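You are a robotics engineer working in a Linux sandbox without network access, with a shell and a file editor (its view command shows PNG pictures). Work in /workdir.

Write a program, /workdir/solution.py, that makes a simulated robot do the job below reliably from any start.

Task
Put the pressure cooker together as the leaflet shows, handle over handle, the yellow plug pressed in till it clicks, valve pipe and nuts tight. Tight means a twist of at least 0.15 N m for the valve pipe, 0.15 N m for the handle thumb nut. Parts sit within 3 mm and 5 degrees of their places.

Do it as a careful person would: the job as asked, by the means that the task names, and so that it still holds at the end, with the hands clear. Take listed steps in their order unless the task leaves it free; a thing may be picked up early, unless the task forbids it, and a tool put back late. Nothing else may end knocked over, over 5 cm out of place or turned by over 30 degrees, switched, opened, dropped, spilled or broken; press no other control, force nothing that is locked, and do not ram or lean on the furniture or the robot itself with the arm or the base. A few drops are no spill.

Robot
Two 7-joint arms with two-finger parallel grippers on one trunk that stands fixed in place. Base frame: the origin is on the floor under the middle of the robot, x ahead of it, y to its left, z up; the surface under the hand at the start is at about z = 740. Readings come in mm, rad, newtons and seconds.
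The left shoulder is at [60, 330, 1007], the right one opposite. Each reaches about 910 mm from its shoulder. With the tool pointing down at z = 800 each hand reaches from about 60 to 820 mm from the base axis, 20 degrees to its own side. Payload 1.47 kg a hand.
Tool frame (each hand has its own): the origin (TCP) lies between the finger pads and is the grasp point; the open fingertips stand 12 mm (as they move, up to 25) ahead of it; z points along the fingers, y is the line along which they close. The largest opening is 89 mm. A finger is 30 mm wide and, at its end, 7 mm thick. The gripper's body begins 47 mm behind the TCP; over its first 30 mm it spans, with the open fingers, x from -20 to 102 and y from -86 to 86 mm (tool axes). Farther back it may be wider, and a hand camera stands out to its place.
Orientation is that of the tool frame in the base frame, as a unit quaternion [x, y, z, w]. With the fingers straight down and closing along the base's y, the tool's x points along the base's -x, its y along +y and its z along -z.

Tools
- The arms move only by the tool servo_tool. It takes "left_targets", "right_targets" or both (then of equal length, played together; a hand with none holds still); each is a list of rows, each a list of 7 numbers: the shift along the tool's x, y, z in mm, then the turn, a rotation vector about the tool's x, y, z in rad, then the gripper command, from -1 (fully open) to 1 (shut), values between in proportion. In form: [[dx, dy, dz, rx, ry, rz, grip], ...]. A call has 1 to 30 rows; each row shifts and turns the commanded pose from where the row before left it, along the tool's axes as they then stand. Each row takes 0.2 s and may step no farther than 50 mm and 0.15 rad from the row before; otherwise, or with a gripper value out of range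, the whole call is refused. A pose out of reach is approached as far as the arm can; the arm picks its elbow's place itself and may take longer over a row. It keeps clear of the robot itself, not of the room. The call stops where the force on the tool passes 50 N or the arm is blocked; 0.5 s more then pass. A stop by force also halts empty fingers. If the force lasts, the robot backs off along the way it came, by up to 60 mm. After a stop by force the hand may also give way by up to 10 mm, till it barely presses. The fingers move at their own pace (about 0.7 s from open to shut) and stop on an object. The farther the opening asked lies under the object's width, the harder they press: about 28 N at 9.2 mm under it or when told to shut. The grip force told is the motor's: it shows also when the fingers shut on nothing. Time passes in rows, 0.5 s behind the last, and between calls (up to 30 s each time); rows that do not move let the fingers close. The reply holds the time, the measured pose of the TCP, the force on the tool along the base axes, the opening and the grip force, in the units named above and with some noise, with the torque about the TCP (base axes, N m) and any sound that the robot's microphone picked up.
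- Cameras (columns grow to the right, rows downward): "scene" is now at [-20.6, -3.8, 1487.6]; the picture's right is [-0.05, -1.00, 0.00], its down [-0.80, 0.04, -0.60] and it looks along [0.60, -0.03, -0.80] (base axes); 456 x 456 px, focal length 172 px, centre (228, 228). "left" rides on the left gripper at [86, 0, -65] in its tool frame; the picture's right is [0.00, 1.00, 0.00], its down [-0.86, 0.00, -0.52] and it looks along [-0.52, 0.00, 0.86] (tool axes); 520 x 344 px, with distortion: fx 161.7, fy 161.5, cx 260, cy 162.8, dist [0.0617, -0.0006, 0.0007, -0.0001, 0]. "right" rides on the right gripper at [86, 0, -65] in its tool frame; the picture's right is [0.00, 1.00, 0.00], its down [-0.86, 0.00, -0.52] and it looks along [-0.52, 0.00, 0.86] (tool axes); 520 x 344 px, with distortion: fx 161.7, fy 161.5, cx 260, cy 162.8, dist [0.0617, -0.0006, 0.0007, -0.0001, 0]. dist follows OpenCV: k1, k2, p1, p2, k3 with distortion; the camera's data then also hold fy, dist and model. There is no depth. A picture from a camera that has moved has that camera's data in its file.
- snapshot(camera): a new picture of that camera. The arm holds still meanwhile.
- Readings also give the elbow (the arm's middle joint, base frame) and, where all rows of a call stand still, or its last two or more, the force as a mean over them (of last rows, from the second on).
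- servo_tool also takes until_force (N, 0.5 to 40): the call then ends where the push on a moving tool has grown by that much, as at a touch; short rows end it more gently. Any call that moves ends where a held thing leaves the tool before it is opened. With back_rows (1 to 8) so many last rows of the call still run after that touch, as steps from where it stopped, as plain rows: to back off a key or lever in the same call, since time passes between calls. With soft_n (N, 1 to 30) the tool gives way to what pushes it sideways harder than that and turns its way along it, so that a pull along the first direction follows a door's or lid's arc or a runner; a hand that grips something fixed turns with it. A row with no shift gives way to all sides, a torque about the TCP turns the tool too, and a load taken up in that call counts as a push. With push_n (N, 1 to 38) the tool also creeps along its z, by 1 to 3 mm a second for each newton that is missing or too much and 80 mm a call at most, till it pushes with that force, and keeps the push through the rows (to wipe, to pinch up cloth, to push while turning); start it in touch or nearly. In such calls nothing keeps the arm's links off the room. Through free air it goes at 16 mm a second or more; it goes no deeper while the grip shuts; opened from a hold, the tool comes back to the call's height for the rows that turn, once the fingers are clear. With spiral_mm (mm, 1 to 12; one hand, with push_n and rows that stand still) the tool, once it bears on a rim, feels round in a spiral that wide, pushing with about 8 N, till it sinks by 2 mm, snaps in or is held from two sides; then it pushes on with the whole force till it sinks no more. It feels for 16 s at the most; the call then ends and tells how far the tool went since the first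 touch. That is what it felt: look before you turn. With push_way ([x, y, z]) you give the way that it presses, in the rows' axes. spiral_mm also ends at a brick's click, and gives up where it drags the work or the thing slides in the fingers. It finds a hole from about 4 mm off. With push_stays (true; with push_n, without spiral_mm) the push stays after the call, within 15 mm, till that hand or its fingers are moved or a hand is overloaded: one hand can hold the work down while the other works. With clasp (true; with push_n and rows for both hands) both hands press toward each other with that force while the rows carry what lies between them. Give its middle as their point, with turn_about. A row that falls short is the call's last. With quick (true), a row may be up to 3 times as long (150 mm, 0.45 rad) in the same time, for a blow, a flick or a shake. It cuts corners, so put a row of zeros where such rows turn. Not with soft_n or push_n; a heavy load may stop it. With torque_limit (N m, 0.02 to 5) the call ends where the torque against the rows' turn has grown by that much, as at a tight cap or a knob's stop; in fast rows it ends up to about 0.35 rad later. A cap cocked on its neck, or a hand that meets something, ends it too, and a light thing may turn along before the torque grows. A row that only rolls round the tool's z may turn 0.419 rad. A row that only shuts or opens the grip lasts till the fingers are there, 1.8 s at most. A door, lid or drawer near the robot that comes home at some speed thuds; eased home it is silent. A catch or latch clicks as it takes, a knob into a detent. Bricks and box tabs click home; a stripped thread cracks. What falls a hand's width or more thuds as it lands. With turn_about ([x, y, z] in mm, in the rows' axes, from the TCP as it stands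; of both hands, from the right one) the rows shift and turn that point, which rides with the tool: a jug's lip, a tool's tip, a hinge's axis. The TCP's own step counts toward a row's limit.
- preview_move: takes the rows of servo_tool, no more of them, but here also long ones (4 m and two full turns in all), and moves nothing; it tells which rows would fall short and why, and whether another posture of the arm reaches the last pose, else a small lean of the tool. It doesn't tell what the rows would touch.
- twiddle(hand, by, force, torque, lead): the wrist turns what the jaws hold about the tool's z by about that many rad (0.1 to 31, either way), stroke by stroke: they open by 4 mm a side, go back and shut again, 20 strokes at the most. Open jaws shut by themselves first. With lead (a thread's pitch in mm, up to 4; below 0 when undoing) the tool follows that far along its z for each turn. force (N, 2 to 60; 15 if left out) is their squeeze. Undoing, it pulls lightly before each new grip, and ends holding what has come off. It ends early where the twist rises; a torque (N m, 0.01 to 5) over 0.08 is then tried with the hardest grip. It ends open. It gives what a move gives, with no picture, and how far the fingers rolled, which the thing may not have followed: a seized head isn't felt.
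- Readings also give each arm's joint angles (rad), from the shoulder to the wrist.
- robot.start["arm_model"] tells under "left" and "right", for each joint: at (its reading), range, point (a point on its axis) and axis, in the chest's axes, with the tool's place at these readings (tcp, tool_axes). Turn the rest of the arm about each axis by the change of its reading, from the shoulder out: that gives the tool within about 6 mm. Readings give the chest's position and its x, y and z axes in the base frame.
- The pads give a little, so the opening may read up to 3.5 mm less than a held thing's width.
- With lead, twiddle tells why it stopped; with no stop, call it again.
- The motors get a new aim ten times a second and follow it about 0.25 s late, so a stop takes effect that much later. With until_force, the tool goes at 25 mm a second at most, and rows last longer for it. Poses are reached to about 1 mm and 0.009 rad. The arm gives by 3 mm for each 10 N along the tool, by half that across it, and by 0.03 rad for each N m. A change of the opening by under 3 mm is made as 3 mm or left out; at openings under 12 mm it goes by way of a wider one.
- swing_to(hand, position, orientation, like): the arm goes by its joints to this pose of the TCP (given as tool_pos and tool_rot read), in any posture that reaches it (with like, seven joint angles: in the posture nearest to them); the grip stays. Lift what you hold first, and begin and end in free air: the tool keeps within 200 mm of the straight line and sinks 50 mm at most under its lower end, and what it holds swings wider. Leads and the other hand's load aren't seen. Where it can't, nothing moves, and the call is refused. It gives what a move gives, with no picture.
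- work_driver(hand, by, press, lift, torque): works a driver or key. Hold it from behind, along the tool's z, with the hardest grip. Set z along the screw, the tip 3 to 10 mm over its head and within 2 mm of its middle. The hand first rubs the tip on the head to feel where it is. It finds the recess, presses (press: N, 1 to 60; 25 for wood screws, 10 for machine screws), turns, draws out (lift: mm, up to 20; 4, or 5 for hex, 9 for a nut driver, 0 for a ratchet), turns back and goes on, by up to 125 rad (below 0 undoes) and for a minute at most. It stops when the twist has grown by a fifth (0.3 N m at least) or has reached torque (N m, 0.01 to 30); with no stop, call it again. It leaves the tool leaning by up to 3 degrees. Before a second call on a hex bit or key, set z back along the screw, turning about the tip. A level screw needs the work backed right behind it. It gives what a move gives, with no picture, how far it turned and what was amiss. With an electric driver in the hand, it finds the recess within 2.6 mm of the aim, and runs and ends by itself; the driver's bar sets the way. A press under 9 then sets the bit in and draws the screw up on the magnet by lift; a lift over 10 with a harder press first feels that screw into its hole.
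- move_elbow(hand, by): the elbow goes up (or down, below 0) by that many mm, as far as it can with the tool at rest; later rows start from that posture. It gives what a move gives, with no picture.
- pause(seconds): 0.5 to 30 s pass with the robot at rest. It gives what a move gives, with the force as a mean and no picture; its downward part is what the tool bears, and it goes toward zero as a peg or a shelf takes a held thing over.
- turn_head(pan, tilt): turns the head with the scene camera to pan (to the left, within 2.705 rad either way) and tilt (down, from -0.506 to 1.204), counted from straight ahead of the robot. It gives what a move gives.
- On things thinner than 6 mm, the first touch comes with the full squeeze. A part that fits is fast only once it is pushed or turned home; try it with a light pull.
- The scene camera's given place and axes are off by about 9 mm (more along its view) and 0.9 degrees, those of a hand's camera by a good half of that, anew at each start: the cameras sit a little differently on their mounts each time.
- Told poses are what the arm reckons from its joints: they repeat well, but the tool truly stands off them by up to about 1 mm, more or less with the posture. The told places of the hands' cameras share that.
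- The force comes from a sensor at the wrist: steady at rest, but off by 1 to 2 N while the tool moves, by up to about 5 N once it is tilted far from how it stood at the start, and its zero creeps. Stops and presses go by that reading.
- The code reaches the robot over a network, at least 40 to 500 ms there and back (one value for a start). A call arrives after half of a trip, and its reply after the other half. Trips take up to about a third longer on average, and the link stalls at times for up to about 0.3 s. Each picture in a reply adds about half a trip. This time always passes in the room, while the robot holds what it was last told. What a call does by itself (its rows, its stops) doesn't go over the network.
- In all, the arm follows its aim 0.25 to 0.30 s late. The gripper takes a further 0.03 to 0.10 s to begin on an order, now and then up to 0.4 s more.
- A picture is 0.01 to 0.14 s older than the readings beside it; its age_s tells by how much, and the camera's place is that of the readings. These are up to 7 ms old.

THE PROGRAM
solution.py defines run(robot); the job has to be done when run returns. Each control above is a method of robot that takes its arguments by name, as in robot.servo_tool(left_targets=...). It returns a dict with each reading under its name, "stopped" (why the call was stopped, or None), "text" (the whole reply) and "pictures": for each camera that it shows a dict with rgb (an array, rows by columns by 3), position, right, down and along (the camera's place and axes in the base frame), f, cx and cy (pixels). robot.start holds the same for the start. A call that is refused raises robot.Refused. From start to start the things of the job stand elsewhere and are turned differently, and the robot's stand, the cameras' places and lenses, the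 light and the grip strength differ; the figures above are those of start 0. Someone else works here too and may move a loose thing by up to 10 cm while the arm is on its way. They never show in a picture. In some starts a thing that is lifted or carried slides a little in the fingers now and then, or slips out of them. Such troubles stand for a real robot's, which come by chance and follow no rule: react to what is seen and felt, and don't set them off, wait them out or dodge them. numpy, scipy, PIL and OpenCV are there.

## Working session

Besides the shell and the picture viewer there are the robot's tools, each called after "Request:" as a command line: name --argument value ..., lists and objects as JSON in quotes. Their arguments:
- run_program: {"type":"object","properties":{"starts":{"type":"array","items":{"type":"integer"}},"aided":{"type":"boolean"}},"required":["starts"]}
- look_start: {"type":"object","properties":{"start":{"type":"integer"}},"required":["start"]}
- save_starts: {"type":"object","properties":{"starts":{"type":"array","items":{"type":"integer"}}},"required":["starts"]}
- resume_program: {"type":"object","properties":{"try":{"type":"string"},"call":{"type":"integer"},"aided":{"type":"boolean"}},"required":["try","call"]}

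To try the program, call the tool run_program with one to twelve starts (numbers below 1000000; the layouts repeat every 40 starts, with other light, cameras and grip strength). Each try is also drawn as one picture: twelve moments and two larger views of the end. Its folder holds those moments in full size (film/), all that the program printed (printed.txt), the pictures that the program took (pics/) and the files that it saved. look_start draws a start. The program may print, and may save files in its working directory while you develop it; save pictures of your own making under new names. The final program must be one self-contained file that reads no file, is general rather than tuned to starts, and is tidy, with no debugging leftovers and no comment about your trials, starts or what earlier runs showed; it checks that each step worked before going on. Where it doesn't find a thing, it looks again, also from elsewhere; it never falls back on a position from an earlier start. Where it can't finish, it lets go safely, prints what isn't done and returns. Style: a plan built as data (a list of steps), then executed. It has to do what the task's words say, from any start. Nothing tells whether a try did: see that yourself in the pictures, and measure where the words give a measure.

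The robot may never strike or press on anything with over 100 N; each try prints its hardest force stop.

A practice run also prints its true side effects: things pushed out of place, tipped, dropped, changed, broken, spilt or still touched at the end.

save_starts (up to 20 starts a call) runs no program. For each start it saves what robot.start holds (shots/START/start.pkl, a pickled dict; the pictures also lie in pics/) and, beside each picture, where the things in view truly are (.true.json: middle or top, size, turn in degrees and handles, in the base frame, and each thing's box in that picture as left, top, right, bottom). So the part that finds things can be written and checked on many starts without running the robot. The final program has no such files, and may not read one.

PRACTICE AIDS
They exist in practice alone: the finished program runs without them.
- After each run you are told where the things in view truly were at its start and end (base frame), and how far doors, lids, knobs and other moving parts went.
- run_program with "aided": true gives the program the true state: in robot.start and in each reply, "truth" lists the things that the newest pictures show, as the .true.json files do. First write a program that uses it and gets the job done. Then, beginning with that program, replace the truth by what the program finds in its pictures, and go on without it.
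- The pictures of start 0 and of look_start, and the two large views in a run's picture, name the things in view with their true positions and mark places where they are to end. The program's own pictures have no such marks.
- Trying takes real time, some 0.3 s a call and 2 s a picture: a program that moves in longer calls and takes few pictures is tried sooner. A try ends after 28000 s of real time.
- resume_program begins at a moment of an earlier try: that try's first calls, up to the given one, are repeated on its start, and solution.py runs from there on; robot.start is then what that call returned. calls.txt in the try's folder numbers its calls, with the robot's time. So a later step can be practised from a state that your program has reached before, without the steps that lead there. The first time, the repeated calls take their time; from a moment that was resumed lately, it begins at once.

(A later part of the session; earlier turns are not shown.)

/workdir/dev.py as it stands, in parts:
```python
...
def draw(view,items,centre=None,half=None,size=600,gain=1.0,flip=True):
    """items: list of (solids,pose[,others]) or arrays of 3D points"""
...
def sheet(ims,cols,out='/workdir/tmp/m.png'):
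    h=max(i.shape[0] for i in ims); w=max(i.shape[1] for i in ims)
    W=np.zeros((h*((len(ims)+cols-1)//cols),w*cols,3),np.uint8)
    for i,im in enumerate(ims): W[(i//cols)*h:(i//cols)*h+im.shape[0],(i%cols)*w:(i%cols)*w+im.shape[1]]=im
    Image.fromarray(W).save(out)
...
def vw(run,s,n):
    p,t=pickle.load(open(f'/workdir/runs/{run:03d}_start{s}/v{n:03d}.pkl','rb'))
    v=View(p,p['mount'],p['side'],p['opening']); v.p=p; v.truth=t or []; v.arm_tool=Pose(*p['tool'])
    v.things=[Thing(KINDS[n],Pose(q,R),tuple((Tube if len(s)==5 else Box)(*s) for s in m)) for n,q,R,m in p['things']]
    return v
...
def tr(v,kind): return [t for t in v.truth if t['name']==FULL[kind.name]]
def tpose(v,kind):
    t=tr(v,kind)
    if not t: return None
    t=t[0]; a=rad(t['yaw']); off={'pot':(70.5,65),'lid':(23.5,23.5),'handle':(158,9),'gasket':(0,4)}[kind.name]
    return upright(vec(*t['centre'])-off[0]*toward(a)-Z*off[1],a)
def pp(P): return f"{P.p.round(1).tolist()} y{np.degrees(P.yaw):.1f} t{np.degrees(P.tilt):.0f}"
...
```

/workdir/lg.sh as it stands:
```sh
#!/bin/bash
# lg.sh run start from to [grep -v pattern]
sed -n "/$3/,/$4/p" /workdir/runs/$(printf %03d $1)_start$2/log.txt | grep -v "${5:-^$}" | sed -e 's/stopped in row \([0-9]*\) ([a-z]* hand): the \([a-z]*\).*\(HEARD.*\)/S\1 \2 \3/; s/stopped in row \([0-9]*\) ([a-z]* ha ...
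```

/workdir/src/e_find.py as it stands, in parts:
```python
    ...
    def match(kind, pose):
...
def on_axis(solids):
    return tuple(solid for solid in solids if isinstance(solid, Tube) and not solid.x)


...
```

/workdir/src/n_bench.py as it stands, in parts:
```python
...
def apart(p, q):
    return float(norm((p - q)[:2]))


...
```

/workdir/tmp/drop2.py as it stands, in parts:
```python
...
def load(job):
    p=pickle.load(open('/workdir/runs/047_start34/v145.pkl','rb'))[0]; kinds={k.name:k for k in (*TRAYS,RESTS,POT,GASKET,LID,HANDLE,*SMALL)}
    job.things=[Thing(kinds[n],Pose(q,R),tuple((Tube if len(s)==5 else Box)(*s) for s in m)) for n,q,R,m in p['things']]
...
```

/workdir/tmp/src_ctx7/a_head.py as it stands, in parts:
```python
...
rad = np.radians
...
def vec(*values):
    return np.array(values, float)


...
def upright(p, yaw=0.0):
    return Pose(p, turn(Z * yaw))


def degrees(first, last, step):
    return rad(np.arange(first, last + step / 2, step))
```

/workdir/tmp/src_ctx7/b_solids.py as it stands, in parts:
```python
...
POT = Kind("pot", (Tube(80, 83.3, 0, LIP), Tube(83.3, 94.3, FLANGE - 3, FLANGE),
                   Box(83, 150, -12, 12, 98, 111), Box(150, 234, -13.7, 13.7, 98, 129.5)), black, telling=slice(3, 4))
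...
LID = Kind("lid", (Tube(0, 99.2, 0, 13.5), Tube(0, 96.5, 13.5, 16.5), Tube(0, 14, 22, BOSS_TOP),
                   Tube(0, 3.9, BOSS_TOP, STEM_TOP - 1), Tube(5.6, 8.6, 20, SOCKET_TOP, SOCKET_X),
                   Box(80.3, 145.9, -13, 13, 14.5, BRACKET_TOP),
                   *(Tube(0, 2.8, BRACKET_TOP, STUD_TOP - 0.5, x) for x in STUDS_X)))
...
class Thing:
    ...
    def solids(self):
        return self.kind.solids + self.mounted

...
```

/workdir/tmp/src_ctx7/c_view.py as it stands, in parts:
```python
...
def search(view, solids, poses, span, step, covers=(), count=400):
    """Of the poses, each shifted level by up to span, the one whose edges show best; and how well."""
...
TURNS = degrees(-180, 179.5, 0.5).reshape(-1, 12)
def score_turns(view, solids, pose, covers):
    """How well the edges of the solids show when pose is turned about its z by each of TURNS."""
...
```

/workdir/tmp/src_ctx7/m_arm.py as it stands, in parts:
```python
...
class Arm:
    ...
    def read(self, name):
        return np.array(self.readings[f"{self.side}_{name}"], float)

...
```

```bash
cd /workdir && cat src/p_steps.py
```

```text
# ---------------------------------------------------------------- the steps

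# Where a part goes: its origin in the frame of what takes it; how high over that it first meets the mark
# (the solids that take it); how far it must then sink to have entered, under what push and with what play.
Seat = namedtuple("Seat", "kind x z mouth entry push play mark", defaults=((),))
RIM_SEAT = Seat(LID, 0, LID_SEAT, 12, 9, 5, 2.0)
PLUG_SEAT = Seat(PLUG, SOCKET_X, SOCKET_TOP - 8, 8, 2.5, 7, 0.8, LID.solids[4:5])
WASHER_SEAT = Seat(WASHER, 0, BOSS_TOP, 11.4, 4, 3, 0.55, LID.solids[2:4])
PIPE_SEAT = Seat(PIPE, 0, BOSS_TOP + 3, 8.4, 1.8, 3, 0.7, LID.solids[2:4])
WEIGHT_SEAT = Seat(WEIGHT, 0, BOSS_TOP + 16.7, 15.6, 10, 3, 0.7, (PIPE.body.moved(0, BOSS_TOP + 3),))
HANDLE_SEAT = Seat(HANDLE, 0, BRACKET_TOP, 25, 19, 4, 0.7)
NUT_SEATS = [Seat(NUT, x, BRACKET_TOP + TAB_TOP, 13, 1.2, 2.5, 0.7) for x in STUDS_X]
HANDLE_WAY = rad(120)
STROKE = 4.2
TIGHT = 0.21
# Where the left hand holds the cooker: the fingertips' x and z on the lid, and the lean of the wrist.
BY_BRACKET, BY_HANDLES = (125, 5, rad(20)), (218, -3, rad(35))


class Job(Hands):
    """The steps of the leaflet. Each looks first, so that it can be tried again after a mishap."""

    def __init__(self, robot):
        super().__init__(robot)
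        self.begun = set()
        self.lid_home = None

    def get_bearings(self):
        """Find the things on the table, and gauge the right camera at the gasket."""
        for shift in STATION_SHIFTS:
            self.survey(shift)
            if len(self.all_of(POT, GASKET, LID)) == 3:
                gasket = self.one(GASKET)
                gasket.pose = Pose(self.gauge(self.arms["right"], gasket.pose.p))
                return
        raise Trouble("pot, lid and gasket were not all found")

    def pot_merit(self, goal):
        """How well both hands can work at the pot and beside it, once it is drawn to goal."""
        start = self.one(POT).pose.p
        trays = [Box(-165, 165, -120, 120, -1, 1).gap(tray.pose.inverse() @ goal.p[None])[0] - 84
                 for tray in self.all_of(*TRAYS)]
        room = trays + [min(apart(thing.middle, goal.p) - 135, from_path(thing.middle, start, goal.p) - 100)
                        for thing in self.all_of(*SMALL) if apart(thing.middle, start) > 95]
        room += [apart(thing.middle, goal @ (X * 220)) - 110 for thing in self.all_of(HANDLE)]
        room += [self.arms[side].slack(Pose(goal @ vec(x, 0, 240), pointing_down(np.pi)))
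                 for side, x in (("left", 0), ("right", STUDS_X[1]))]
        return -1 if min(trays) < 3 else 500 - norm(np.minimum(np.array(room) - 25, 0)) - 0.04 * abs(goal.p[1] + 20)

    def stand_pot(self):
        """Draw the pot to where both hands reach all of it."""
        x = max(540, self.one(TRAYS[0]).pose.p[0] - 105)
        grips = [Grip(Pose((185, 0, 128), pointing_down(yaw)), 60, 27.5) for yaw in (0, np.pi)]
        grips += [Grip(upright(np.zeros(3), at) @ Pose((87, 0, 127), pointing_down(yaw)), 50, 14.3)
                  for at in degrees(30, 330, 15) for yaw in (np.pi / 2, -np.pi / 2)]
        for _ in range(4):
            pot = self.find(POT)
            goal = best([upright((x, y, TABLE), HANDLE_WAY) for y in range(-160, 141, 10)], self.pot_merit, "no room for the pot")
            if (abs(pot.pose.p[0] - x) < 15 and abs(wrap(goal.yaw - pot.pose.yaw)) < rad(12)
                    and self.pot_merit(pot.pose) > self.pot_merit(goal) - 8):
                return
            self.drag(pot, grips, goal)
        raise Trouble("the pot did not come to its place")

    def lay_gasket(self):
        """Lay the gasket round the pot's lip, and again if it has come to lie askew."""
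        arm = self.arms["right"]
        for _ in range(4):
            pot, gasket = self.find(POT), self.find(GASKET)
            seat = Pose(pot.pose.p + Z * FLANGE)
            if apart(gasket.pose.p, seat.p) < 3.5 and abs(gasket.pose.p[2] - seat.p[2]) < 2 and gasket.pose.tilt < rad(1.5):
                self.fitted.append(GASKET)
                pot.mounted = (GASKET.body.moved(0, FLANGE),)
                return
            move = seat.shifted(Z * 20) @ gasket.pose.inverse()
            grips = [Grip(gasket.pose @ upright(Z * z, at) @ tips_at(X * 89.6, pointing_down(yaw), 8.3), 30, 8.3)
                     for z in (0.5, 2.5) for at in degrees(0, 345, 15) for yaw in (np.pi / 2, -np.pi / 2)]
            self.pick(arm, gasket, self.grip_for(arm, gasket, grips, move))
            self.carry(seat.shifted(Z * 35), pot)
            arm.settle(seat.shifted(Z * 12) @ self.load.held.inverse())
            arm.touch(-Z * 14, 3)
            self.let_go(arm, 20)
            self.put(GASKET, seat)
        raise Trouble("the gasket does not lie in its place")

    def gauge_left(self):
        self.gauge(self.arms["left"], self.one(POT).pose.p + Z * FLANGE)
        self.survey()

    def pick_lid(self, arm, lid, goal):
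        """Take the lid by its boss, so that it can be set down at goal."""
        grips = [Grip(lid.pose @ tips_at(Z * 23, pointing_down(yaw), 27.9), 56, 27.9) for yaw in degrees(0, 345, 15)]
        self.pick(arm, lid, self.grip_for(arm, lid, grips, goal @ lid.pose.inverse()))

    def set_lid(self):
        arm = self.arms["left"]
        pot = self.find(POT, arm)
        lid = self.find(LID, arm)
        seat, self.lid_home = pot.pose.shifted(Z * LID_SEAT), lid.pose
        self.pick_lid(arm, lid, seat)
        self.carry(seat.shifted(Z * 36), pot)
        self.insert(seat, RIM_SEAT)
        self.let_go(arm, 56)
        self.things.append(Thing(LID, seat, lid.mounted))
        self.fitted.append(LID)
        self.begun.add(RIM_SEAT)

    def lid_is_askew(self):
        """Look at the lid from three sides. Tells whether it rides on the pot's lip."""
        arm, lid = self.arms["left"], self.one(LID)
        pose, share = spot_tilt(self.look_round(arm, lid.pose.p + Z * 15), lid)
        if share < 0.35 or (pose.tilt < rad(2.5) and pose.p[2] < TABLE + LID_SEAT + 2.5):
            return False
        lid.pose = pose
        return True

    def mend_lid(self):
        """Where the lid has come askew, lift it off, put pot and gasket right, and set it on again."""
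        if LID in self.fitted and self.lid_is_askew():
            arm, lid = self.arms["left"], self.one(LID)
            home = upright(self.lid_home.p, lid.pose.yaw)
            self.pick_lid(arm, lid, home)
            self.fitted = [kind for kind in self.fitted if kind not in (GASKET, LID)]
            self.one(POT).mounted = ()
            self.lay_down(home)
        if GASKET not in self.fitted:
            self.survey()
            self.stand_pot()
            self.lay_gasket()
        if LID not in self.fitted:
            self.set_lid()
            self.line_up()

    def recover(self):
        """Back off after a mishap, and see that it has not upset the lid."""
        self.back_off()
        if RIM_SEAT in self.begun:
            self.mend_lid()

    def find_pot_handle(self, arm):
        """See which way the pot's handle points under the lid, from other sides if need be."""
        pot = self.one(POT)
        for side in (None, *(pot.pose.yaw + degrees(0, 270, 90))):
            if side is not None:
                self.look_over(arm, pot.pose.p + Z * LIP + 55 * toward(side), 215, side + np.pi / 2)
            pose, score = spot_turn(self.view, pot, pot.pose, self.covers(pot), 0.03)
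            if score > 0.21:
                pot.pose = fit([self.view], POT.solids[2:], pose, vec(0, 0, 0, 0, 0, 0.1), covers=self.covers(pot))[0]
                return pot.pose.yaw
        raise Trouble("the pot's handle does not show")

    def line_up(self, within=rad(2.5)):
        """Turn the lid till its bracket stands over the pot's handle."""
        arm = self.arms["right"]
        grips = [Grip(tips_at(vec(122, 0, 10), pointing_down(yaw), 26), 46, 26) for yaw in (0, np.pi)]
        for _ in range(4):
            lid = self.find(LID, arm)
            yaw = self.find_pot_handle(arm)
            if abs(wrap(yaw - lid.pose.yaw)) < within:
                return
            self.drag(lid, grips, upright(lid.pose.p, yaw))
        raise Trouble("the lid did not come round")

    def sight(self, arm, seat):
        """Look down on the seat. Returns the pose that the part is to have there."""
        lid = self.one(LID)
        at = vec(np.mean(STUDS_X) if seat is HANDLE_SEAT else seat.x, 0, seat.z + seat.mouth)
        for _ in range(2):
            view = self.look_across(arm, lid, lid.pose @ at, 135)
            if self.track(view, lid, True) < 15:
                pose = lid.pose
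                if seat.mark:
                    pose = fit([view], seat.mark, pose, LEVEL, (1.5, 1.2), [(lid.solids, pose)])[0]
                return pose @ Pose((seat.x, 0, seat.z))
            self.find(LID, arm)
        raise Trouble(f"the seat of the {seat.kind.name} does not show")

    def bears(self, seat):
        """Whether the part shows on its seat, once it has been brought there."""
        if seat not in self.begun:
            return False
        lid = self.find(LID, self.arms["right"])
        return coverage(self.view, seat.kind, lid.pose @ Pose((seat.x, 0, seat.z))) > 0.5

    def mount(self, seat):
        self.fitted.append(seat.kind)
        self.one(LID).mounted += tuple(solid.moved(seat.x, seat.z) for solid in seat.kind.solids)

    def place(self, seat, roll=None):
        """Fetch a small part and set it on its seat, at about this roll of the wrist. Returns the arm, still holding it."""
        kind = seat.kind
        p = self.sight(self.arms["right"], seat).p
        self.fetch(kind)
        arm, held = self.load.arm, self.load.held

        def merit(pose):
            goal = pose @ held.inverse()
            room = self.fitness(arm, goal.shifted(Z * (seat.mouth + 10)), kind.width + 12)
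            if goal.R[2, 2] > -0.8:
                return room if room < 0 else room + 1 + np.cos(arm.roll(goal))
            return room if room < 0 else room + 1 + np.cos(goal.yaw if roll is None else arm.roll(goal) - roll)

        pose = best([upright(p, yaw) for yaw in degrees(0, 350, 10)], merit, f"there is no room to set the {kind.name} down")
        self.carry(pose.shifted(Z * (seat.mouth + 14)), self.one(LID))
        self.begun.add(seat)
        self.insert(pose, seat)
        return arm

    def put_on(self, seat):
        if not self.bears(seat):
            self.let_go(self.place(seat), seat.kind.width + 12)
            if not self.bears(seat):
                raise Trouble(f"the {seat.kind.name} is not on its seat")
        self.mount(seat)

    def feel_top(self, pose, kind):
        """Set the shut fingers on top of the part that should be at pose. Returns by how much it stands higher."""
        arm = self.arms["right"]
        top = tips_at(pose @ (Z * kind.height), pointing_down(pose.yaw + np.pi / 2), 0)
        arm.set_opening(0)
        self.travel(arm, top.shifted(Z * 14))
        arm.settle(arm.aim, 0.6)
        arm.touch(-Z * 18, 4)
        return arm.tool.p[2] - top.p[2]

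    def press_home(self, seat):
        """Press the part till it clicks."""
        arm = self.arms["right"]
        proud = self.feel_top(self.sight(arm, seat), seat.kind) - arm.tool.p[2]
        arm.follow([arm.aim] * 12, push_n=37)
        arm.ease()
        proud += arm.tool.p[2]
        self.let_go(arm, 40)
        if abs(proud) > (2.5 if arm.clicks else 1):
            raise Trouble(f"the {seat.kind.name} is not home")

    def hold_handles(self, x, z, lean):
        """Shut the left hand on the lid's bracket or the handles, with the wrist leaning outward."""
        arm = self.arms["left"]
        pose = self.one(LID).pose @ tips_at(vec(x, 0, z), pointing_down(np.pi, -lean), 27)
        arm.set_opening(FULL_OPENING)
        arm.move(pose @ Pose(-Z * 130), pose @ Pose(-Z * 65))
        if arm.touch(pose.p - arm.aim.p, 6, 5):
            raise Trouble("the fingers met something on their way to the handles")
        arm.set_opening(0)
        if abs(arm.opening - 27) > 2.5:
            raise Trouble("the fingers missed the handles")

    def leave_handles(self):
        arm = self.arms["left"]
        arm.set_opening(60)
        arm.move(arm.aim @ Pose(-Z * 100))
        self.park(arm)

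    def screw_grip(self, seat, p, yaw=None):
        """The right hand's pose on a threaded part at p; where no yaw is given, rolled back for a full stroke."""
        yaw = self.arms["right"].bearing(p) + np.pi + STROKE / 2 if yaw is None else yaw
        return tips_at(vec(*p[:2], TABLE + LID_SEAT + seat.z + seat.kind.body.low + 3), pointing_down(yaw), seat.kind.width)

    def take_hold(self, seat, grip):
        arm = self.arms["right"]
        arm.settle(grip, 0.7)
        arm.set_opening(0)
        if abs(arm.opening - seat.kind.width) > 2.5:
            if 3 < arm.opening < 10:
                self.begun.remove(seat)  # the fingers hold the bare thread
            raise Trouble(f"the fingers missed the {seat.kind.name} on its thread")

    def stroke(self, seat, push):
        """Turn the part in the fingers as far as the wrist goes, and let go. Tells whether the twist rose on the way."""
        arm = self.arms["right"]
        risen = arm.spin(STROKE / 2 - arm.roll(arm.aim), 0.2, torque_limit=0.08, push_n=push)["stopped"]
        arm.ease()
        arm.set_opening(seat.kind.width + 9)
        return bool(risen)

    def run_down(self, seat, push):
        """Look where the part is and give it up to three strokes. Tells whether the twist has risen."""
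        arm, risen = self.arms["right"], False
        grip = self.screw_grip(seat, self.sight(arm, seat).p)
        arm.set_opening(seat.kind.width + 9)
        self.travel(arm, grip.shifted(Z * 35))
        for _ in range(3):
            if not risen:
                arm.spin(-STROKE / 2 - arm.roll(arm.aim), 0.4)
                self.take_hold(seat, grip)
                risen = self.stroke(seat, push)
        arm.move(arm.aim.shifted(Z * 35))
        return risen

    def tighten(self, seat, hold):
        """Turn the part in small steps while the left hand holds the cooker. Tells whether the wrist feels it tight."""
        arm, tight = self.arms["right"], False
        pose = self.sight(arm, seat)
        grip = self.screw_grip(seat, pose.p, pose.yaw + 0.25)
        self.travel(arm, grip.shifted(Z * 35))
        self.hold_handles(*hold)
        for _ in range(3):
            if not tight:
                arm.move(grip)
                rest = arm.twist()
                self.take_hold(seat, grip)
                tight = any(arm.creep(0.08) - rest > TIGHT for _ in range(6))
                arm.set_opening(seat.kind.width + 9)
        self.leave_handles()
        arm.move(arm.aim.shifted(Z * 35))
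        return tight

    def screw_on(self, seat, push, hold):
        """Set the part on its thread, turn it down and tighten it."""
        kind = seat.kind
        if seat not in self.begun:
            arm = self.place(seat, -STROKE / 2)
            if arm.side == "right" and arm.tool.R[2, 2] < -0.99:
                self.stroke(seat, push)
            self.let_go(arm, kind.width + 9)
        else:
            self.line_up(rad(6))
        if not any(self.run_down(seat, push) and self.tighten(seat, hold) for _ in range(8)):
            raise Trouble(f"the {kind.name} did not get tight")
        arm = self.arms["right"]
        proud = self.feel_top(self.sight(arm, seat), kind)
        self.let_go(arm, 40)
        if abs(proud) > 2.5:
            raise Trouble(f"the {kind.name} is not down on its seat")
        self.mount(seat)

    def set_handle(self):
        arm = self.arms["left"]
        if not self.bears(HANDLE_SEAT):
            pose = self.sight(arm, HANDLE_SEAT)
            handle = self.find(HANDLE)
            grips = [Grip(handle.pose @ tips_at(vec(x, 0, z), pointing_down(yaw), 27.5), 46, 27.5)
                     for x, z in ((122, 2), (145, 2), (168, 2), (168, 9.8)) for yaw in (0, np.pi)]
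            self.pick(arm, handle, self.grip_for(arm, handle, grips, pose.shifted(Z * 20) @ handle.pose.inverse()))
            self.carry(pose.shifted(Z * 42), self.one(LID))
            self.begun.add(HANDLE_SEAT)
            self.insert(pose, HANDLE_SEAT)
            self.let_go(arm, 46)
            if not self.bears(HANDLE_SEAT):
                raise Trouble("the handle is not on its seat")
        self.mount(HANDLE_SEAT)

    def square_handles(self):
        """Squeeze both handles between the fingers, so that one stands right over the other."""
        self.line_up(rad(6))
        self.park(self.arms["right"])
        self.hold_handles(*BY_HANDLES)
        self.leave_handles()

    def clear_hands(self):
        for arm in self.arms.values():
            self.park(arm)
```

```bash
cd /workdir && cat src/dbg.py tmp/x0.py && cat dev.py && ls runs | tail -15
```

```text
# ======================================================= development only
import os, pickle, re, time, functools, traceback
np.set_printoptions(precision=1,suppress=True,linewidth=200)
SHORT={'small pressure cooker pot':'pot','lid gasket':'gasket','small pressure cooker lid':'lid','valve washer':'washer','valve weight':'weight','lid handle':'handle','safety plug':'plug','valve pipe':'pipe','handle thumb nut':'nut'}
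LOG=open('log.txt','w'); STATE={'n':0,'job':None,'depth':0,'truth':[]}
def log(*a):
    j=STATE['job']; t=j.arms['left'].readings.get('t',0) if j else 0
    print(f"{t:6.1f}"+' '*(1+STATE['depth']),*a,file=LOG,flush=True)
def pp(P): return f"{P.p.round(1).tolist()} y{np.degrees(P.yaw):.1f} t{np.degrees(P.tilt):.0f}"
def show(v):
    if isinstance(v,Pose): return pp(v)
    if isinstance(v,Arm): return v.side
    if isinstance(v,Thing): return v.kind.name+' '+pp(v.pose)
    if isinstance(v,Kind): return v.name
    if isinstance(v,View): return f"#{getattr(v,'n','?')}"
    if type(v).__name__=='Seat': return 'seat '+v.kind.name
    if isinstance(v,list) and len(v)>1: return '[..]'
    if isinstance(v,(tuple,list)): return '('+', '.join(map(show,v))+')'
    if isinstance(v,(float,np.floating)): return f"{v:.2f}"
    if isinstance(v,dict): return 'reply'
    return str(v)
def trace(cls,*names):
    for name in names:
        if not hasattr(cls,name): continue
        def make(f,name):
            @functools.wraps(f)
            def g(self,*a,**k):
                log('>',name,*map(show,a)); STATE['depth']+=1
                try: r=f(self,*a,**k)
                except Exception as e:
                    STATE['depth']-=1; log('!',name,repr(e)); raise
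                STATE['depth']-=1
                if r is not None: log('<',name,show(r))
                return r
            return g
        setattr(cls,name,make(getattr(cls,name),name))
def _look(self):
    self.call('pause',seconds=0.5); r=self.robot.snapshot(camera=self.side); p=dict(r['pictures'][self.side]); STATE['n']+=1; n=STATE['n']
    p.update(opening=self.opening,tool=(self.tool.p,self.tool.R),mount=self.mount,side=self.side)
    j=STATE['job']; p['things']=[(t.kind.name,t.pose.p,t.pose.R,[tuple(s) for s in t.mounted]) for t in j.things]; p['fitted']=[k.name for k in j.fitted]
    p['load']=j.load and (j.load.thing.kind.name,j.load.held.p,j.load.held.R); p['joints']=self.read('joint angles')
    p['where']=[f.name for f in traceback.extract_stack() if f.name not in('g','_look','run','_run')][-4:]
    pickle.dump((p,r.get('truth')),open(f'v{n:03d}.pkl','wb')); STATE['truth']=r.get('truth') or []
    v=View(p,self.mount,self.side,self.opening); v.n=n
    near=[f"{SHORT[t['name']]}{[int(c) for c in t['centre']]}y{t['yaw']:.0f}t{t['tilt']:.0f}" for t in STATE['truth'] if t['name'] in SHORT and norm(vec(*t['centre'])-self.tool.p)<120]
    log(f'look #{n}',self.side,pp(self.tool),'w',self.opening,'|',' '.join(near).replace(', ',','))
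    return v
Arm.look=_look
_call=Arm.call
def _logged(self,name,**o):
    r=_call(self,name,**o); opts={k:v for k,v in o.items() if 'targets' not in k} if name!='swing_to' else 'swung'
    if name!='pause' and (opts or any(f.name=='tighten' for f in traceback.extract_stack()[-8:]) and self.grip>.9 or r['stopped'] or r.get('heard') or STATE.get('grip')!=(self.side,self.grip)):
        log('.',self.side,opts,self.tool.p,'F',self.read('force'),'Tz',self.read('wrist_torque')[2],'w',self.opening,(r['stopped'] or '')[:70],('HEARD '+str(r['heard'])) if r.get('heard') else '')
    STATE['grip']=(self.side,self.grip)
    return r
Arm.call=_logged
_fit=fit
def fit(*a,**k):
    r=_fit(*a,**k)
    if traceback.extract_stack(limit=2)[0].name not in('spot_handle','<listcomp>','rated','spot_tilt'): log('fit',pp(r[0]),f'share {r[1]:.2f}')
    return r
_fit_ring=fit_ring
def fit_ring(*a,**k):
    r=_fit_ring(*a,**k); log('fit_ring',pp(r[0]),f'{np.degrees(r[0].tilt):.1f}',f'misfit {r[1]:.2f}'); return r
_small=small_parts
def small_parts(*a,**k):
    r=_small(*a,**k); log('small',' '.join(f"{t.kind.name}{t.middle.round(1).tolist()}t{np.degrees(t.pose.tilt):.0f}" for t in r)); return r
_identify=identify
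def identify(*a):
    r=_identify(*a); log('identify',show(r),r.middle); return r
_coverage=coverage
def coverage(*a,**k):
    r=_coverage(*a,**k)
    if a[1] is not POT: log(f'coverage {r:.2f}')
    return r
trace(Job,'survey','find','gauge','take','make_room','insert','sight','recover','feel_top','tighten','run_down','hold_handles','nudge_gasket','line_up','drag','lay_down','bears','lid_is_askew','mend_lid','back_off')
trace(Arm,'swing')
_spot_turn=spot_turn
def spot_turn(*a,**k):
    r=_spot_turn(*a,**k); log(f'spot_turn {np.degrees(r[0].yaw):.0f} score {r[1]:.2f}'); return r
_init=Job.__init__
def _job(self,robot): _init(self,robot); STATE['job']=self
Job.__init__=_job
ALL_SEATS=[PLUG_SEAT,WASHER_SEAT,PIPE_SEAT,WEIGHT_SEAT,HANDLE_SEAT,*NUT_SEATS,RIM_SEAT]
def _step(name,f):
    def g(job,*a):
        log('=====',name); STATE['depth']=0
        pickle.dump(dict(things=[(t.kind.name,t.pose.p,t.pose.R,[tuple(s) for s in t.mounted]) for t in job.things],fitted=[k.name for k in job.fitted],mounts={s:a.mount for s,a in job.arms.items()},begun=[ALL_SEATS.index(s) for s in job.begun],t=job.arms['left'].readings.get('t',0)),open((lambda f: f+'.again'*os.path.exists(f))(f"state_{[s[0] for s in PLAN].index(name)+STATE.get('first',0)}.pkl"),'wb'))
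        try: return f(job,*a)
        except Exception as e:
            log('!!!!!',name,repr(e)); raise
    return g
PLAN[:]=[(s[0],_step(s[0],s[1]),*s[2:]) for s in PLAN]
def resume(folder,index):
    """continue from the saved state before plan step index"""
    st=pickle.load(open(f'/workdir/runs/{folder}/state_{index}.pkl','rb')); del PLAN[:index]; STATE['first']=index
    kinds={k.name:k for k in (*TRAYS,RESTS,POT,GASKET,LID,HANDLE,*SMALL)}
    def _job(self,robot):
        if 'left_tool_pos' not in robot.start: robot.start.update(robot.pause(seconds=.5))
        _init(self,robot); STATE['job']=self
        self.things=[Thing(kinds[n],Pose(p,R),tuple((Tube if len(s)==5 else Box)(*s) for s in m)) for n,p,R,m in st['things']]
        self.fitted=[kinds[n] for n in st['fitted']]; self.begun={ALL_SEATS[i] for i in st['begun']}
        if LID in self.fitted: self.begun.add(RIM_SEAT); self.lid_home=next(Pose(p,R) for n,p,R,m in pickle.load(open(f'/workdir/runs/{folder}/state_4.pkl','rb'))['things'] if n=='lid')
        for s,a in self.arms.items(): a.mount=st['mounts'][s]; a.grip=float(np.clip(1-2*a.opening/88.8,-1,1))
    Job.__init__=_job

import glob,pickle,json,sys,os
for f in sorted(glob.glob('/workdir/src/[a-z]_*.py')): exec(compile(open(f).read(),f,'exec'))
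from PIL import Image
np.set_printoptions(precision=2,suppress=True,linewidth=160)
def pic(path):
    if path.endswith('.pkl'): return pickle.load(open(path,'rb'))[0]
    d=json.load(open(path[:-4]+'.json')); d={k:(np.array(v) if isinstance(v,list) else v) for k,v in d.items()}
    d['rgb']=np.array(Image.open(path).convert('RGB')); return d
def draw(view,items,centre=None,half=None,size=600,gain=1.0,flip=True):
    """items: list of (solids,pose[,others]) or arrays of 3D points"""
    P=[]
    for it in items:
        if isinstance(it,np.ndarray): P.append(view.project(it.reshape(-1,3)))
        else:
            pts,_=view.outline(*it); P.append(view.project(it[1]@pts))
    A=np.concatenate(P) if P else np.zeros((0,2))
    if centre is None: c=(np.nanmin(A,0)+np.nanmax(A,0))/2
    else: c=view.project(np.array(centre,float)) if len(centre)==3 else np.array(centre,float)
    if half is None: half=np.nanmax(np.abs(A-c))*1.15+4
    s=size/(2*half)*(-1 if flip else 1)
    M=np.array([[s,0,size/2-s*c[0]],[0,s,size/2-s*c[1]]])
    im=np.clip(255*(np.clip(cv2.warpAffine(view.rgb,M,(size,size),flags=cv2.INTER_CUBIC),0,255)/255)**(1/gain),0,255).astype(np.uint8)
    for k,a in enumerate(P):
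        for q in a:
            if np.isfinite(q).all(): cv2.circle(im,tuple(np.round((M[:,:2]@q+M[:,2])*16).astype(int).clip(-99999,99999).tolist()),18,[(0,255,0),(255,0,255),(0,255,255)][k%3],-1,cv2.LINE_AA,4)
    return im
def sheet(ims,cols,out='/workdir/tmp/m.png'):
    h=max(i.shape[0] for i in ims); w=max(i.shape[1] for i in ims)
    W=np.zeros((h*((len(ims)+cols-1)//cols),w*cols,3),np.uint8)
    for i,im in enumerate(ims): W[(i//cols)*h:(i//cols)*h+im.shape[0],(i%cols)*w:(i%cols)*w+im.shape[1]]=im
    Image.fromarray(W).save(out)
def gfit(pics,model,x0,reaches=(4,3,2,1.5,1.5),prior=None,mount=None,verbose=True):
    """model(x)->list of (solids,pose); mount(x)->6 vector. shapes may depend on x."""
    x=np.array(x0,float)
    for reach in reaches:
        obs=[]
        for p in pics:
            v=View(p,mount(x))
            for k,(solids,pose) in enumerate(model(x)):
                eye=pose.inverse()@v.camera.p
                pts,tg=map(np.concatenate,zip(*[e for s in solids for e in s.edges(eye)]))
                keep=v.shows(pose@pts,[(solids,pose)])
                if keep.sum()<3: continue
                uv,n=v.normals(pose,pts[keep],tg[keep]); off,st=v.snap(uv,n,reach)
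                J=[]
                for i in range(len(x)):
                    y=x.copy(); y[i]+=1e-4; s2,p2=model(y)[k]
                    q=np.concatenate([e[0] for s in s2 for e in s.edges(eye)])
                    J.append(((View(p,mount(y)).project(p2@q[keep])-uv)*n).sum(1)/1e-4 if len(q)==len(pts) else np.zeros(len(uv)))
                obs.append((np.array(J).T,off,np.sqrt(st/(st+25))))
        J,off,w=map(np.concatenate,zip(*obs)); ok=np.isfinite(J).all(1); J,off,w=J[ok],off[ok],w[ok]
        pr=np.array(prior,float)
        r=least_squares(lambda d:np.r_[w*(J@d-off),(x+d-x0)/pr*.3],np.zeros(len(x)),loss='cauchy',f_scale=reach/6)
        x=x+r.x
    if verbose: print('n',len(off),'med',np.median(np.abs(J@r.x-off)).round(2))
    return x

def view(path,mount=np.zeros(6),side=None):
    p=pic(path); return View(p,p.get('mount',mount),p.get('side',side),p.get('opening',88.8))
KINDS={k.name:k for k in (*TRAYS,RESTS,POT,GASKET,LID,HANDLE,*SMALL)}
def vw(run,s,n):
    p,t=pickle.load(open(f'/workdir/runs/{run:03d}_start{s}/v{n:03d}.pkl','rb'))
    v=View(p,p['mount'],p['side'],p['opening']); v.p=p; v.truth=t or []; v.arm_tool=Pose(*p['tool'])
    v.things=[Thing(KINDS[n],Pose(q,R),tuple((Tube if len(s)==5 else Box)(*s) for s in m)) for n,q,R,m in p['things']]
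    return v
FULL={'pot':'small pressure cooker pot','gasket':'lid gasket','lid':'small pressure cooker lid','washer':'valve washer','weight':'valve weight','handle':'lid handle','plug':'safety plug','valve pipe':'valve pipe','nut':'handle thumb nut'}
def tr(v,kind): return [t for t in v.truth if t['name']==FULL[kind.name]]
def tpose(v,kind):
    t=tr(v,kind)
    if not t: return None
    t=t[0]; a=rad(t['yaw']); off={'pot':(70.5,65),'lid':(23.5,23.5),'handle':(158,9),'gasket':(0,4)}[kind.name]
    return upright(vec(*t['centre'])-off[0]*toward(a)-Z*off[1],a)
def pp(P): return f"{P.p.round(1).tolist()} y{np.degrees(P.yaw):.1f} t{np.degrees(P.tilt):.0f}"
class FakeRobot:
    def __init__(s,start): s.start=start
def job_at(run,s,index=None,n=None):
    j=Job(FakeRobot(pickle.load(open(f'/workdir/shots/{s%40}/start.pkl','rb')) if os.path.exists(f'/workdir/shots/{s%40}/start.pkl') else pickle.load(open('/workdir/shots/0/start.pkl','rb'))))
    st=pickle.load(open(f'/workdir/runs/{run:03d}_start{s}/state_{index}.pkl','rb')) if n is None else vw(run,s,n).p
    j.things=[Thing(KINDS[n],Pose(q,R),tuple((Tube if len(s)==5 else Box)(*s) for s in m)) for n,q,R,m in st['things']]
    j.fitted=[KINDS[n] for n in st['fitted']]; return j
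049_start32
050_start34
051_start12
051_start20
051_start24
051_start25
051_start29
051_start32
051_start33
051_start34
051_start37
051_start38
051_start39
051_start5
052_start36
```

```bash
cd /workdir && grep -n "=====\|!!!!!" runs/051_start12/log.txt | cut -c1-150; W=170 ./lg.sh 51 12 "===== put the lid handle" "> insert" "stopped in\|coverage" | head -50
```

```text
1:   0.0  ===== find the things
24:  55.8  ===== stand the pot within reach
48: 100.1  ===== lay the gasket on the pot
83: 184.2  ===== gauge the left camera
106: 230.9  ===== set the lid on
134: 293.6  ===== turn the lid's bracket over the pot's handle
143: 303.3  ===== set the plug in its socket
187: 378.7  ===== press the plug home
200: 403.2  ===== put the washer on
237: 455.9  ===== screw the valve pipe tight
328: 676.9  ===== see that the lid still sits true
338: 701.9  ===== turn the lid back over the pot's handle
364: 741.0  ===== put the weight on
409: 807.8  ===== put the lid handle on
458:1050.8  !!!!! put the lid handle on Trouble('the handle did not go on its seat')
474:1088.0  ===== put the lid handle on
516:1171.2  ===== screw the inner thumb nut tight
530:1192.6  !!!!! screw the inner thumb nut tight Trouble('the fingers do not get at the nut')
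543:1219.1  ===== screw the inner thumb nut tight
649:1539.3  ===== screw the outer thumb nut tight
663:1557.4  !!!!! screw the outer thumb nut tight Trouble('the fingers do not get at the nut')
679:1587.8  ===== screw the outer thumb nut tight
694:1617.8  !!!!! screw the outer thumb nut tight Trouble('the fingers do not get at the nut')
707:1644.2  ===== screw the outer thumb nut tight
722:1675.5  !!!!! screw the outer thumb nut tight Trouble('the fingers do not get at the nut')
735:1702.2  ===== screw the outer thumb nut tight
750:1732.3  !!!!! screw the outer thumb nut tight Trouble('the fingers do not get at the nut')
766:1763.4  ===== screw the outer thumb nut tight
781:1793.2  !!!!! screw the outer thumb nut tight Trouble('the fingers do not get at the nut')
794:1820.5  ===== screw the outer thumb nut tight
809:1850.1  !!!!! screw the outer thumb nut tight Trouble('the fingers do not get at the nut')
811:1853.4  ===== take the hands away
 807.8 ===== put the lid handle on
 807.8 > bears seat handle
 807.8 < bears False
 807.8 > sight left seat handle
 816.1 . left  [425.5 40.2 968.9] F [-0.4 -0.4 -0.2] Tz 0.0 w 60.3 
 819.5 look #74 left [424.6,40.2,964.8] y31.8 t180 w 60.3 | 
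 819.5 spot_turn 128 score 0.18
 819.5 fit [543.4,-20.2,853.3] y127.6 t0 share 0.52
 819.5 < sight [543.4,-20.2,870.3] y127.6 t0
 819.5 > find handle
 826.4 look #75 left [407.9,379.1,876.4] y0.9 t180 w 60.3 | 
 826.4 fit [474.9,545.6,744.0] y-88.8 t0 share 0.90
 826.4 < find handle [474.9,545.6,744.0] y-88.8 t0
 826.4 > take left handle [474.9,545.6,744.0] y-88.8 t0 ([477.5,423.6,770.6] y91.2 t180,46,27.50)
 829.0 . left  [407.9 379.1 876.4] F [-0.7 -0.9 0.1] Tz 0.0 w 46.3 
 835.1 look #76 left [477.4,422.9,803.3] y91.1 t180 w 46.3 | handle[478,387,753]y-89t0
 835.1 fit [474.7,545.1,744.0] y-88.8 t0 share 0.82
 837.9 . left {uf: 5} [477.5 423. 773.9] F [-0.3 -0.5 -0.3] Tz 0.01 w 46.3 
 840.3 . left {uf: 4} [477.5 423.8 770.9] F [-0.6 -0.8 0.2] Tz 0.02 w 46.3 
 841.9 . left  [477.3 423.8 770.9] F [-0.4 -1. 0.1] Tz 0.01 w 28.1 
 841.9 < take [121.9,0.0,26.6] y179.9 t180
 851.6 look #77 left [469.8,76.0,938.3] y-52.3 t180 w 28.1 | lid[531,0,877]y122t0 handle[447,105,921]y128t0
 851.6 fit [543.2,-20.3,853.3] y122.3 t0 share 0.64
 851.6 > insert [543.4,-20.2,870.3] y127.6 t0 seat handle
1088.0 ===== put the lid handle on
1088.0 > bears seat handle
1088.0 > find lid right
1100.4 . right  [ 457.9 -19.8 1002. ] F [ 0.2 -0.4 0.7] Tz -0.02 w 40.3 
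1101.8 look #81 right [457.8,-19.7,1002.0] y37.4 t180 w 40.3 | weight[543,-20,919]y-93t0
1101.8 spot_turn 122 score 0.41
1101.8 fit [542.8,-20.5,853.3] y121.9 t0 share 0.76
1101.8 < find lid [542.8,-20.5,853.3] y121.9 t0
1101.8 < bears False
1101.8 > sight left seat handle
1110.3 . left  [426.2 41.6 967.9] F [-0.5 -0.9 -0.2] Tz 0.01 w 46.3 
1113.7 look #82 left [425.8,40.5,964.0] y31.8 t180 w 46.3 | 
1113.7 spot_turn 122 score 0.17
1113.7 fit [543.5,-19.3,853.3] y122.1 t0 share 0.58
1113.7 < sight [543.5,-19.3,870.3] y122.1 t0
1113.7 > find handle
1122.2 look #83 left [410.8,385.5,876.2] y1.4 t180 w 46.3 | 
1122.2 fit [476.7,545.8,744.0] y-89.2 t0 share 0.89
1122.2 < find handle [476.7,545.8,744.0] y-89.2 t0
1122.2 > take left handle [476.7,545.8,744.0] y-89.2 t0 ([478.5,423.8,770.6] y90.8 t180,46,27.50)
1130.8 look #84 left [478.3,423.2,803.6] y91.0 t180 w 46.3 | handle[479,387,753]y-89t0
1130.8 fit [476.4,545.2,744.0] y-89.1 t0 share 0.80
1133.8 . left {uf: 5} [478.4 423.6 774. ] F [-0.6 -0.6 0. ] Tz 0.01 w 46.3 
1136.3 . left {uf: 4} [477.7 423.9 770.8] F [-0.5 -0.4 0.1] Tz 0.01 w 46.3 
1137.8 . left  [477.6 423.9 770.8] F [-0.9 -0.6 0.7] Tz -0.03 w 28.1 
1137.8 < take [121.9,0.0,27.0] y-179.9 t180
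```

```bash
cd /workdir && cat > tmp/t1.py <<'E'
exec(open('dev.py').read())
v=vw(51,12,74); lid=[t for t in v.things if t.kind is LID][0]
T=tpose(v,LID); print(pp(T),pp(lid.pose),v.p['where'])
sheet([draw(v,[(lid.solids,T)],size=800,gain=1.4)],1)
E
python3 tmp/t1.py
```

```text
[543.5, -19.9, 853.5] y122.0 t0 [542.3, -21.1, 853.3] y121.9 t0 ['set_handle', 'sight', 'look_across', 'look_over']
```

View /workdir/tmp/m.png

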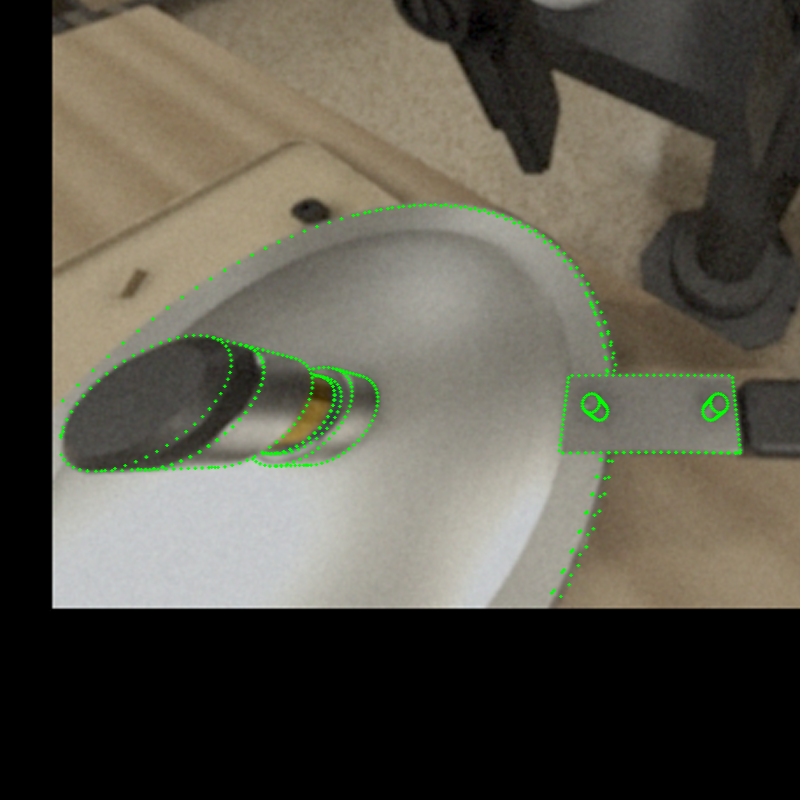

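```bash
cd /workdir && cat > tmp/t1.py <<'E'
exec(open('dev.py').read())
v=vw(51,12,74); lid=[t for t in v.things if t.kind is LID][0]
T=tpose(v,LID)
W=upright((543.4,-20.2,853.3),rad(127.6))
sheet([draw(v,[],centre=T@vec(115,0,17),half=45,size=500,gain=1.2),draw(v,[(lid.solids[5:8],W)],centre=T@vec(115,0,17),half=45,size=500,gain=1.2)],2)
boxes = tuple(s for s in lid.solids if isinstance(s, Box))
rods = [tuple(s for s in lid.solids if isinstance(s, Tube) and side * s.x > 0) for side in (-1, 1)]
cov=[(on_axis(lid.solids),T)]
i=np.abs(TURNS.ravel())<rad(8)
print(np.degrees(TURNS.ravel()[i]))
for g in (boxes,*rods): print(score_turns(v,g,T,cov).ravel()[i])
E
python3 tmp/t1.py
```

```text
[-7.5 -7.  -6.5 -6.  -5.5 -5.  -4.5 -4.  -3.5 -3.  -2.5 -2.  -1.5 -1.  -0.5  0.   0.5  1.   1.5  2.   2.5  3.   3.5  4.   4.5  5.   5.5  6.   6.5  7.   7.5]
[0.11 0.12 0.12 0.11 0.11 0.12 0.13 0.14 0.14 0.15 0.15 0.16 0.16 0.2  0.28 0.4  0.35 0.24 0.18 0.16 0.15 0.13 0.12 0.12 0.11 0.1  0.09 0.1  0.09 0.08 0.06]
[0.   0.   0.   0.   0.   0.   0.   0.   0.   0.   0.   0.   0.   0.   0.   0.   0.   0.   0.   0.   0.   0.   0.   0.   0.   0.   0.   0.39 0.34 0.26 0.19]
[0.03 0.13 0.13 0.09 0.05 0.07 0.12 0.07 0.03 0.03 0.05 0.1  0.1  0.12 0.16 0.07 0.08 0.06 0.05 0.07 0.07 0.05 0.05 0.04 0.03 0.02 0.03 0.03 0.03 0.03 0.03]
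```

View /workdir/tmp/m.png

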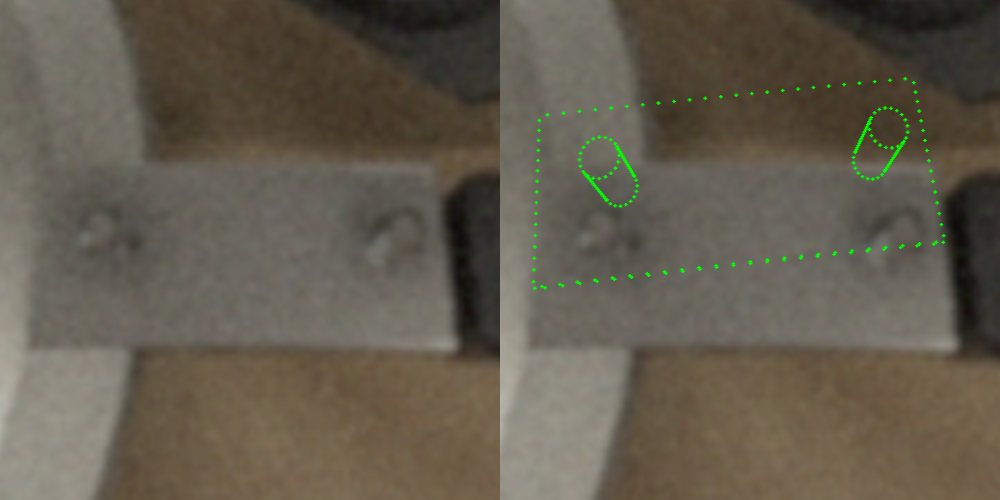

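```bash
cd /workdir && cat > tmp/st1.py <<'E'
exec(open('dev.py').read())
import re
from multiprocessing import Pool
def one(f):
    m=re.match(r'.*/(\d+)_start(\d+)/v(\d+)',f); r,s,n=map(int,m.groups())
    try: v=vw(r,s,n)
    except Exception: return None
    w=v.p['where']
    if not('sight' in w or 'inspect' in w) or 'look_across' not in w: return None
    lid=[t for t in v.things if t.kind is LID]
    T=tpose(v,LID)
    if not lid or T is None or tr(v,LID)[0]['tilt']>1.5: return None
    lid=lid[0]
    if apart(v.camera.p,T.p)>140: return None
    fitted='lid' in v.p['fitted']
    covers=[] if fitted else [(t.solids,t.pose) for t in v.things if t.kind is POT]
    pose=upright((*T.p[:2],lid.pose.p[2]),T.yaw)
    pose=search(v,on_axis(lid.solids),[pose],4,1,covers,250)[0]
    boxes = tuple(s for s in lid.solids if isinstance(s, Box))
    rods = [tuple(s for s in lid.solids if isinstance(s, Tube) and side * s.x > 0) for side in (-1, 1)]
    cov=[(on_axis(lid.solids),pose),*covers]
    return (r,s,n,w[-4],np.array([score_turns(v,g,pose,cov).ravel() for g in (boxes,*rods)],np.float32))
fs=[f for f in sorted(glob.glob('/workdir/runs/0*/v*.pkl')) if int(f.split('/')[-2][:3])>=37]
print(len(fs))
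with Pool(2) as P: R=[x for x in P.map(one,fs,20) if x]
pickle.dump(R,open('tmp/st1.pkl','wb')); print(len(R))
E
export OMP_NUM_THREADS=1 OPENBLAS_NUM_THREADS=1; time python3 tmp/st1.py
```

```text
4434
947
real	2m27.553s
user	4m41.971s
sys	0m4.043s
```

```bash
cd /workdir && cat > tmp/st2.py <<'E'
exec(open('dev.py').read())
R=pickle.load(open('tmp/st1.pkl','rb')); T=TURNS.ravel(); near=np.abs(T)<rad(1.6)
def test(name,f):
    M=[]
    for r,s,n,w,S in R:
        sc=f(S); t=sc[near].max()
        M.append((t,t-sc[~near&(np.abs(T)<0.14)].max(),t-sc[np.abs(T)>=0.14].max(),r,s,n))
    A=np.array([m[:3] for m in M])
    print(name,'true',np.percentile(A[:,0],[0,1,5,50]),'near',np.percentile(A[:,1],[0,.5,1,5,50]),(A[:,1]<0).sum(),'far',np.percentile(A[:,2],[0,.5,1,5,50]),(A[:,2]<0).sum(),(A[:,2]<-.06).sum())
    return M
test('mean',lambda S:S.mean(0))
test('box',lambda S:S[0])
test('cap',lambda S:np.minimum(S,S[0]).mean(0))
test('w211',lambda S:np.array([.5,.25,.25])@S)
M=test('capw',lambda S:np.array([.5,.25,.25])@np.minimum(S,S[0]))
test('prod',lambda S:S[0]*(0.5+S[1]+S[2]))
print(sorted(M,key=lambda m:m[1])[:6]); print(sorted(M,key=lambda m:m[2])[:6])
E
python3 tmp/st2.py | sed 's/np.float[0-9]*//g' | cut -c1-420
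```

```text
mean true [0.01 0.05 0.17 0.37] near [-0.09 -0.06 -0.05  0.05  0.13] 31 far [-0.12 -0.08 -0.06  0.    0.25] 46 10
box true [0.   0.06 0.23 0.38] near [-0.05 -0.03 -0.01  0.03  0.19] 18 far [-0.23 -0.19 -0.15 -0.01  0.17] 71 18
cap true [0.   0.04 0.17 0.32] near [-0.06 -0.02 -0.    0.06  0.16] 14 far [-0.14 -0.08 -0.06  0.07  0.19] 29 10
w211 true [0.01 0.06 0.2  0.37] near [-0.06 -0.03 -0.01  0.07  0.15] 17 far [-0.15 -0.1  -0.07  0.06  0.21] 29 12
capw true [0.   0.05 0.2  0.33] near [-0.06 -0.02 -0.    0.06  0.17] 14 far [-0.16 -0.11 -0.09  0.07  0.18] 29 13
prod true [0.   0.04 0.21 0.43] near [-0.04 -0.01 -0.    0.1   0.27] 12 far [-0.16 -0.12 -0.09  0.1   0.29] 29 13
[((0.01727088913321495), (-0.05609935522079468), (-0.0980103500187397), 51, 38, 52), ((0.020389165263623), (-0.05434219213202596), (-0.09139137715101242), 51, 38, 51), ((0.02122071525081992), (-0.032047024462372065), (-0.11497866408899426), 51, 38, 108), ((0.023276119027286768), (-0.026111971121281385), (-0.12776377703994513), 51, 38, 64), ((0.030130276456475258), (-0.024288564920425415), (-0.100795311271213), 51, 38
[((0.0), (0.0), (-0.16091427206993103), 51, 38, 73), ((0.0), (0.0), (-0.15578494034707546), 51, 38, 90), ((0.023276119027286768), (-0.026111971121281385), (-0.12776377703994513), 51, 38, 64), ((0.02122071525081992), (-0.032047024462372065), (-0.11497866408899426), 51, 38, 108), ((0.04496506880968809), (-0.003729245625436306), (-0.1096044797450304), 51, 38, 68), ((0.0612808745354414), (0.01781106600537896), (-0.103882
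```

```bash
cd /workdir && sed -i 's/^R=pickle.load(open(.tmp\/st1.pkl.,.rb.));/R=[x for x in pickle.load(open("tmp\/st1.pkl","rb")) if x[:2]!=(51,38)];/' tmp/st2.py && sed -i '$d' tmp/st2.py && cat >> tmp/st2.py <<'E'
for k in (1,2): print([(round(float(m[k]),2),*m[3:]) for m in sorted(M,key=lambda m:m[k])[:14]])
E
python3 tmp/st2.py | cut -c1-420
```

```text
mean true [0.13 0.17 0.19 0.37] near [-0.02  0.02  0.04  0.06  0.13] 2 far [-0.03 -0.02 -0.01  0.02  0.25] 17 0
box true [0.16 0.21 0.26 0.39] near [-0.05 -0.    0.01  0.05  0.2 ] 7 far [-0.1  -0.04 -0.03  0.    0.18] 44 3
cap true [0.13 0.16 0.19 0.32] near [-0.    0.04  0.05  0.09  0.16] 1 far [0.03 0.06 0.07 0.09 0.19] 0 0
w211 true [0.16 0.2  0.23 0.37] near [0.02 0.05 0.06 0.1  0.15] 0 far [0.04 0.04 0.05 0.09 0.22] 0 0
capw true [0.16 0.19 0.22 0.33] near [-0.01  0.04  0.05  0.09  0.17] 1 far [0.03 0.05 0.07 0.09 0.18] 0 0
prod true [0.16 0.21 0.25 0.44] near [0.   0.05 0.08 0.15 0.27] 0 far [0.06 0.08 0.1  0.14 0.29] 0 0
[(-0.01, 44, 17, 78), (0.02, 37, 9, 97), (0.02, 37, 9, 80), (0.02, 37, 6, 36), (0.04, 51, 34, 43), (0.04, 44, 26, 41), (0.04, 37, 9, 95), (0.05, 51, 24, 59), (0.05, 44, 26, 33), (0.05, 44, 26, 42), (0.05, 37, 6, 31), (0.05, 37, 16, 78), (0.05, 37, 9, 96), (0.05, 44, 23, 33)]
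[(0.03, 44, 26, 42), (0.04, 37, 6, 31), (0.05, 44, 23, 40), (0.05, 37, 6, 36), (0.05, 37, 9, 97), (0.05, 37, 9, 95), (0.06, 37, 9, 33), (0.06, 44, 26, 33), (0.06, 44, 26, 41), (0.07, 37, 9, 56), (0.07, 37, 9, 94), (0.07, 44, 26, 52), (0.07, 44, 23, 57), (0.07, 37, 9, 98)]
```

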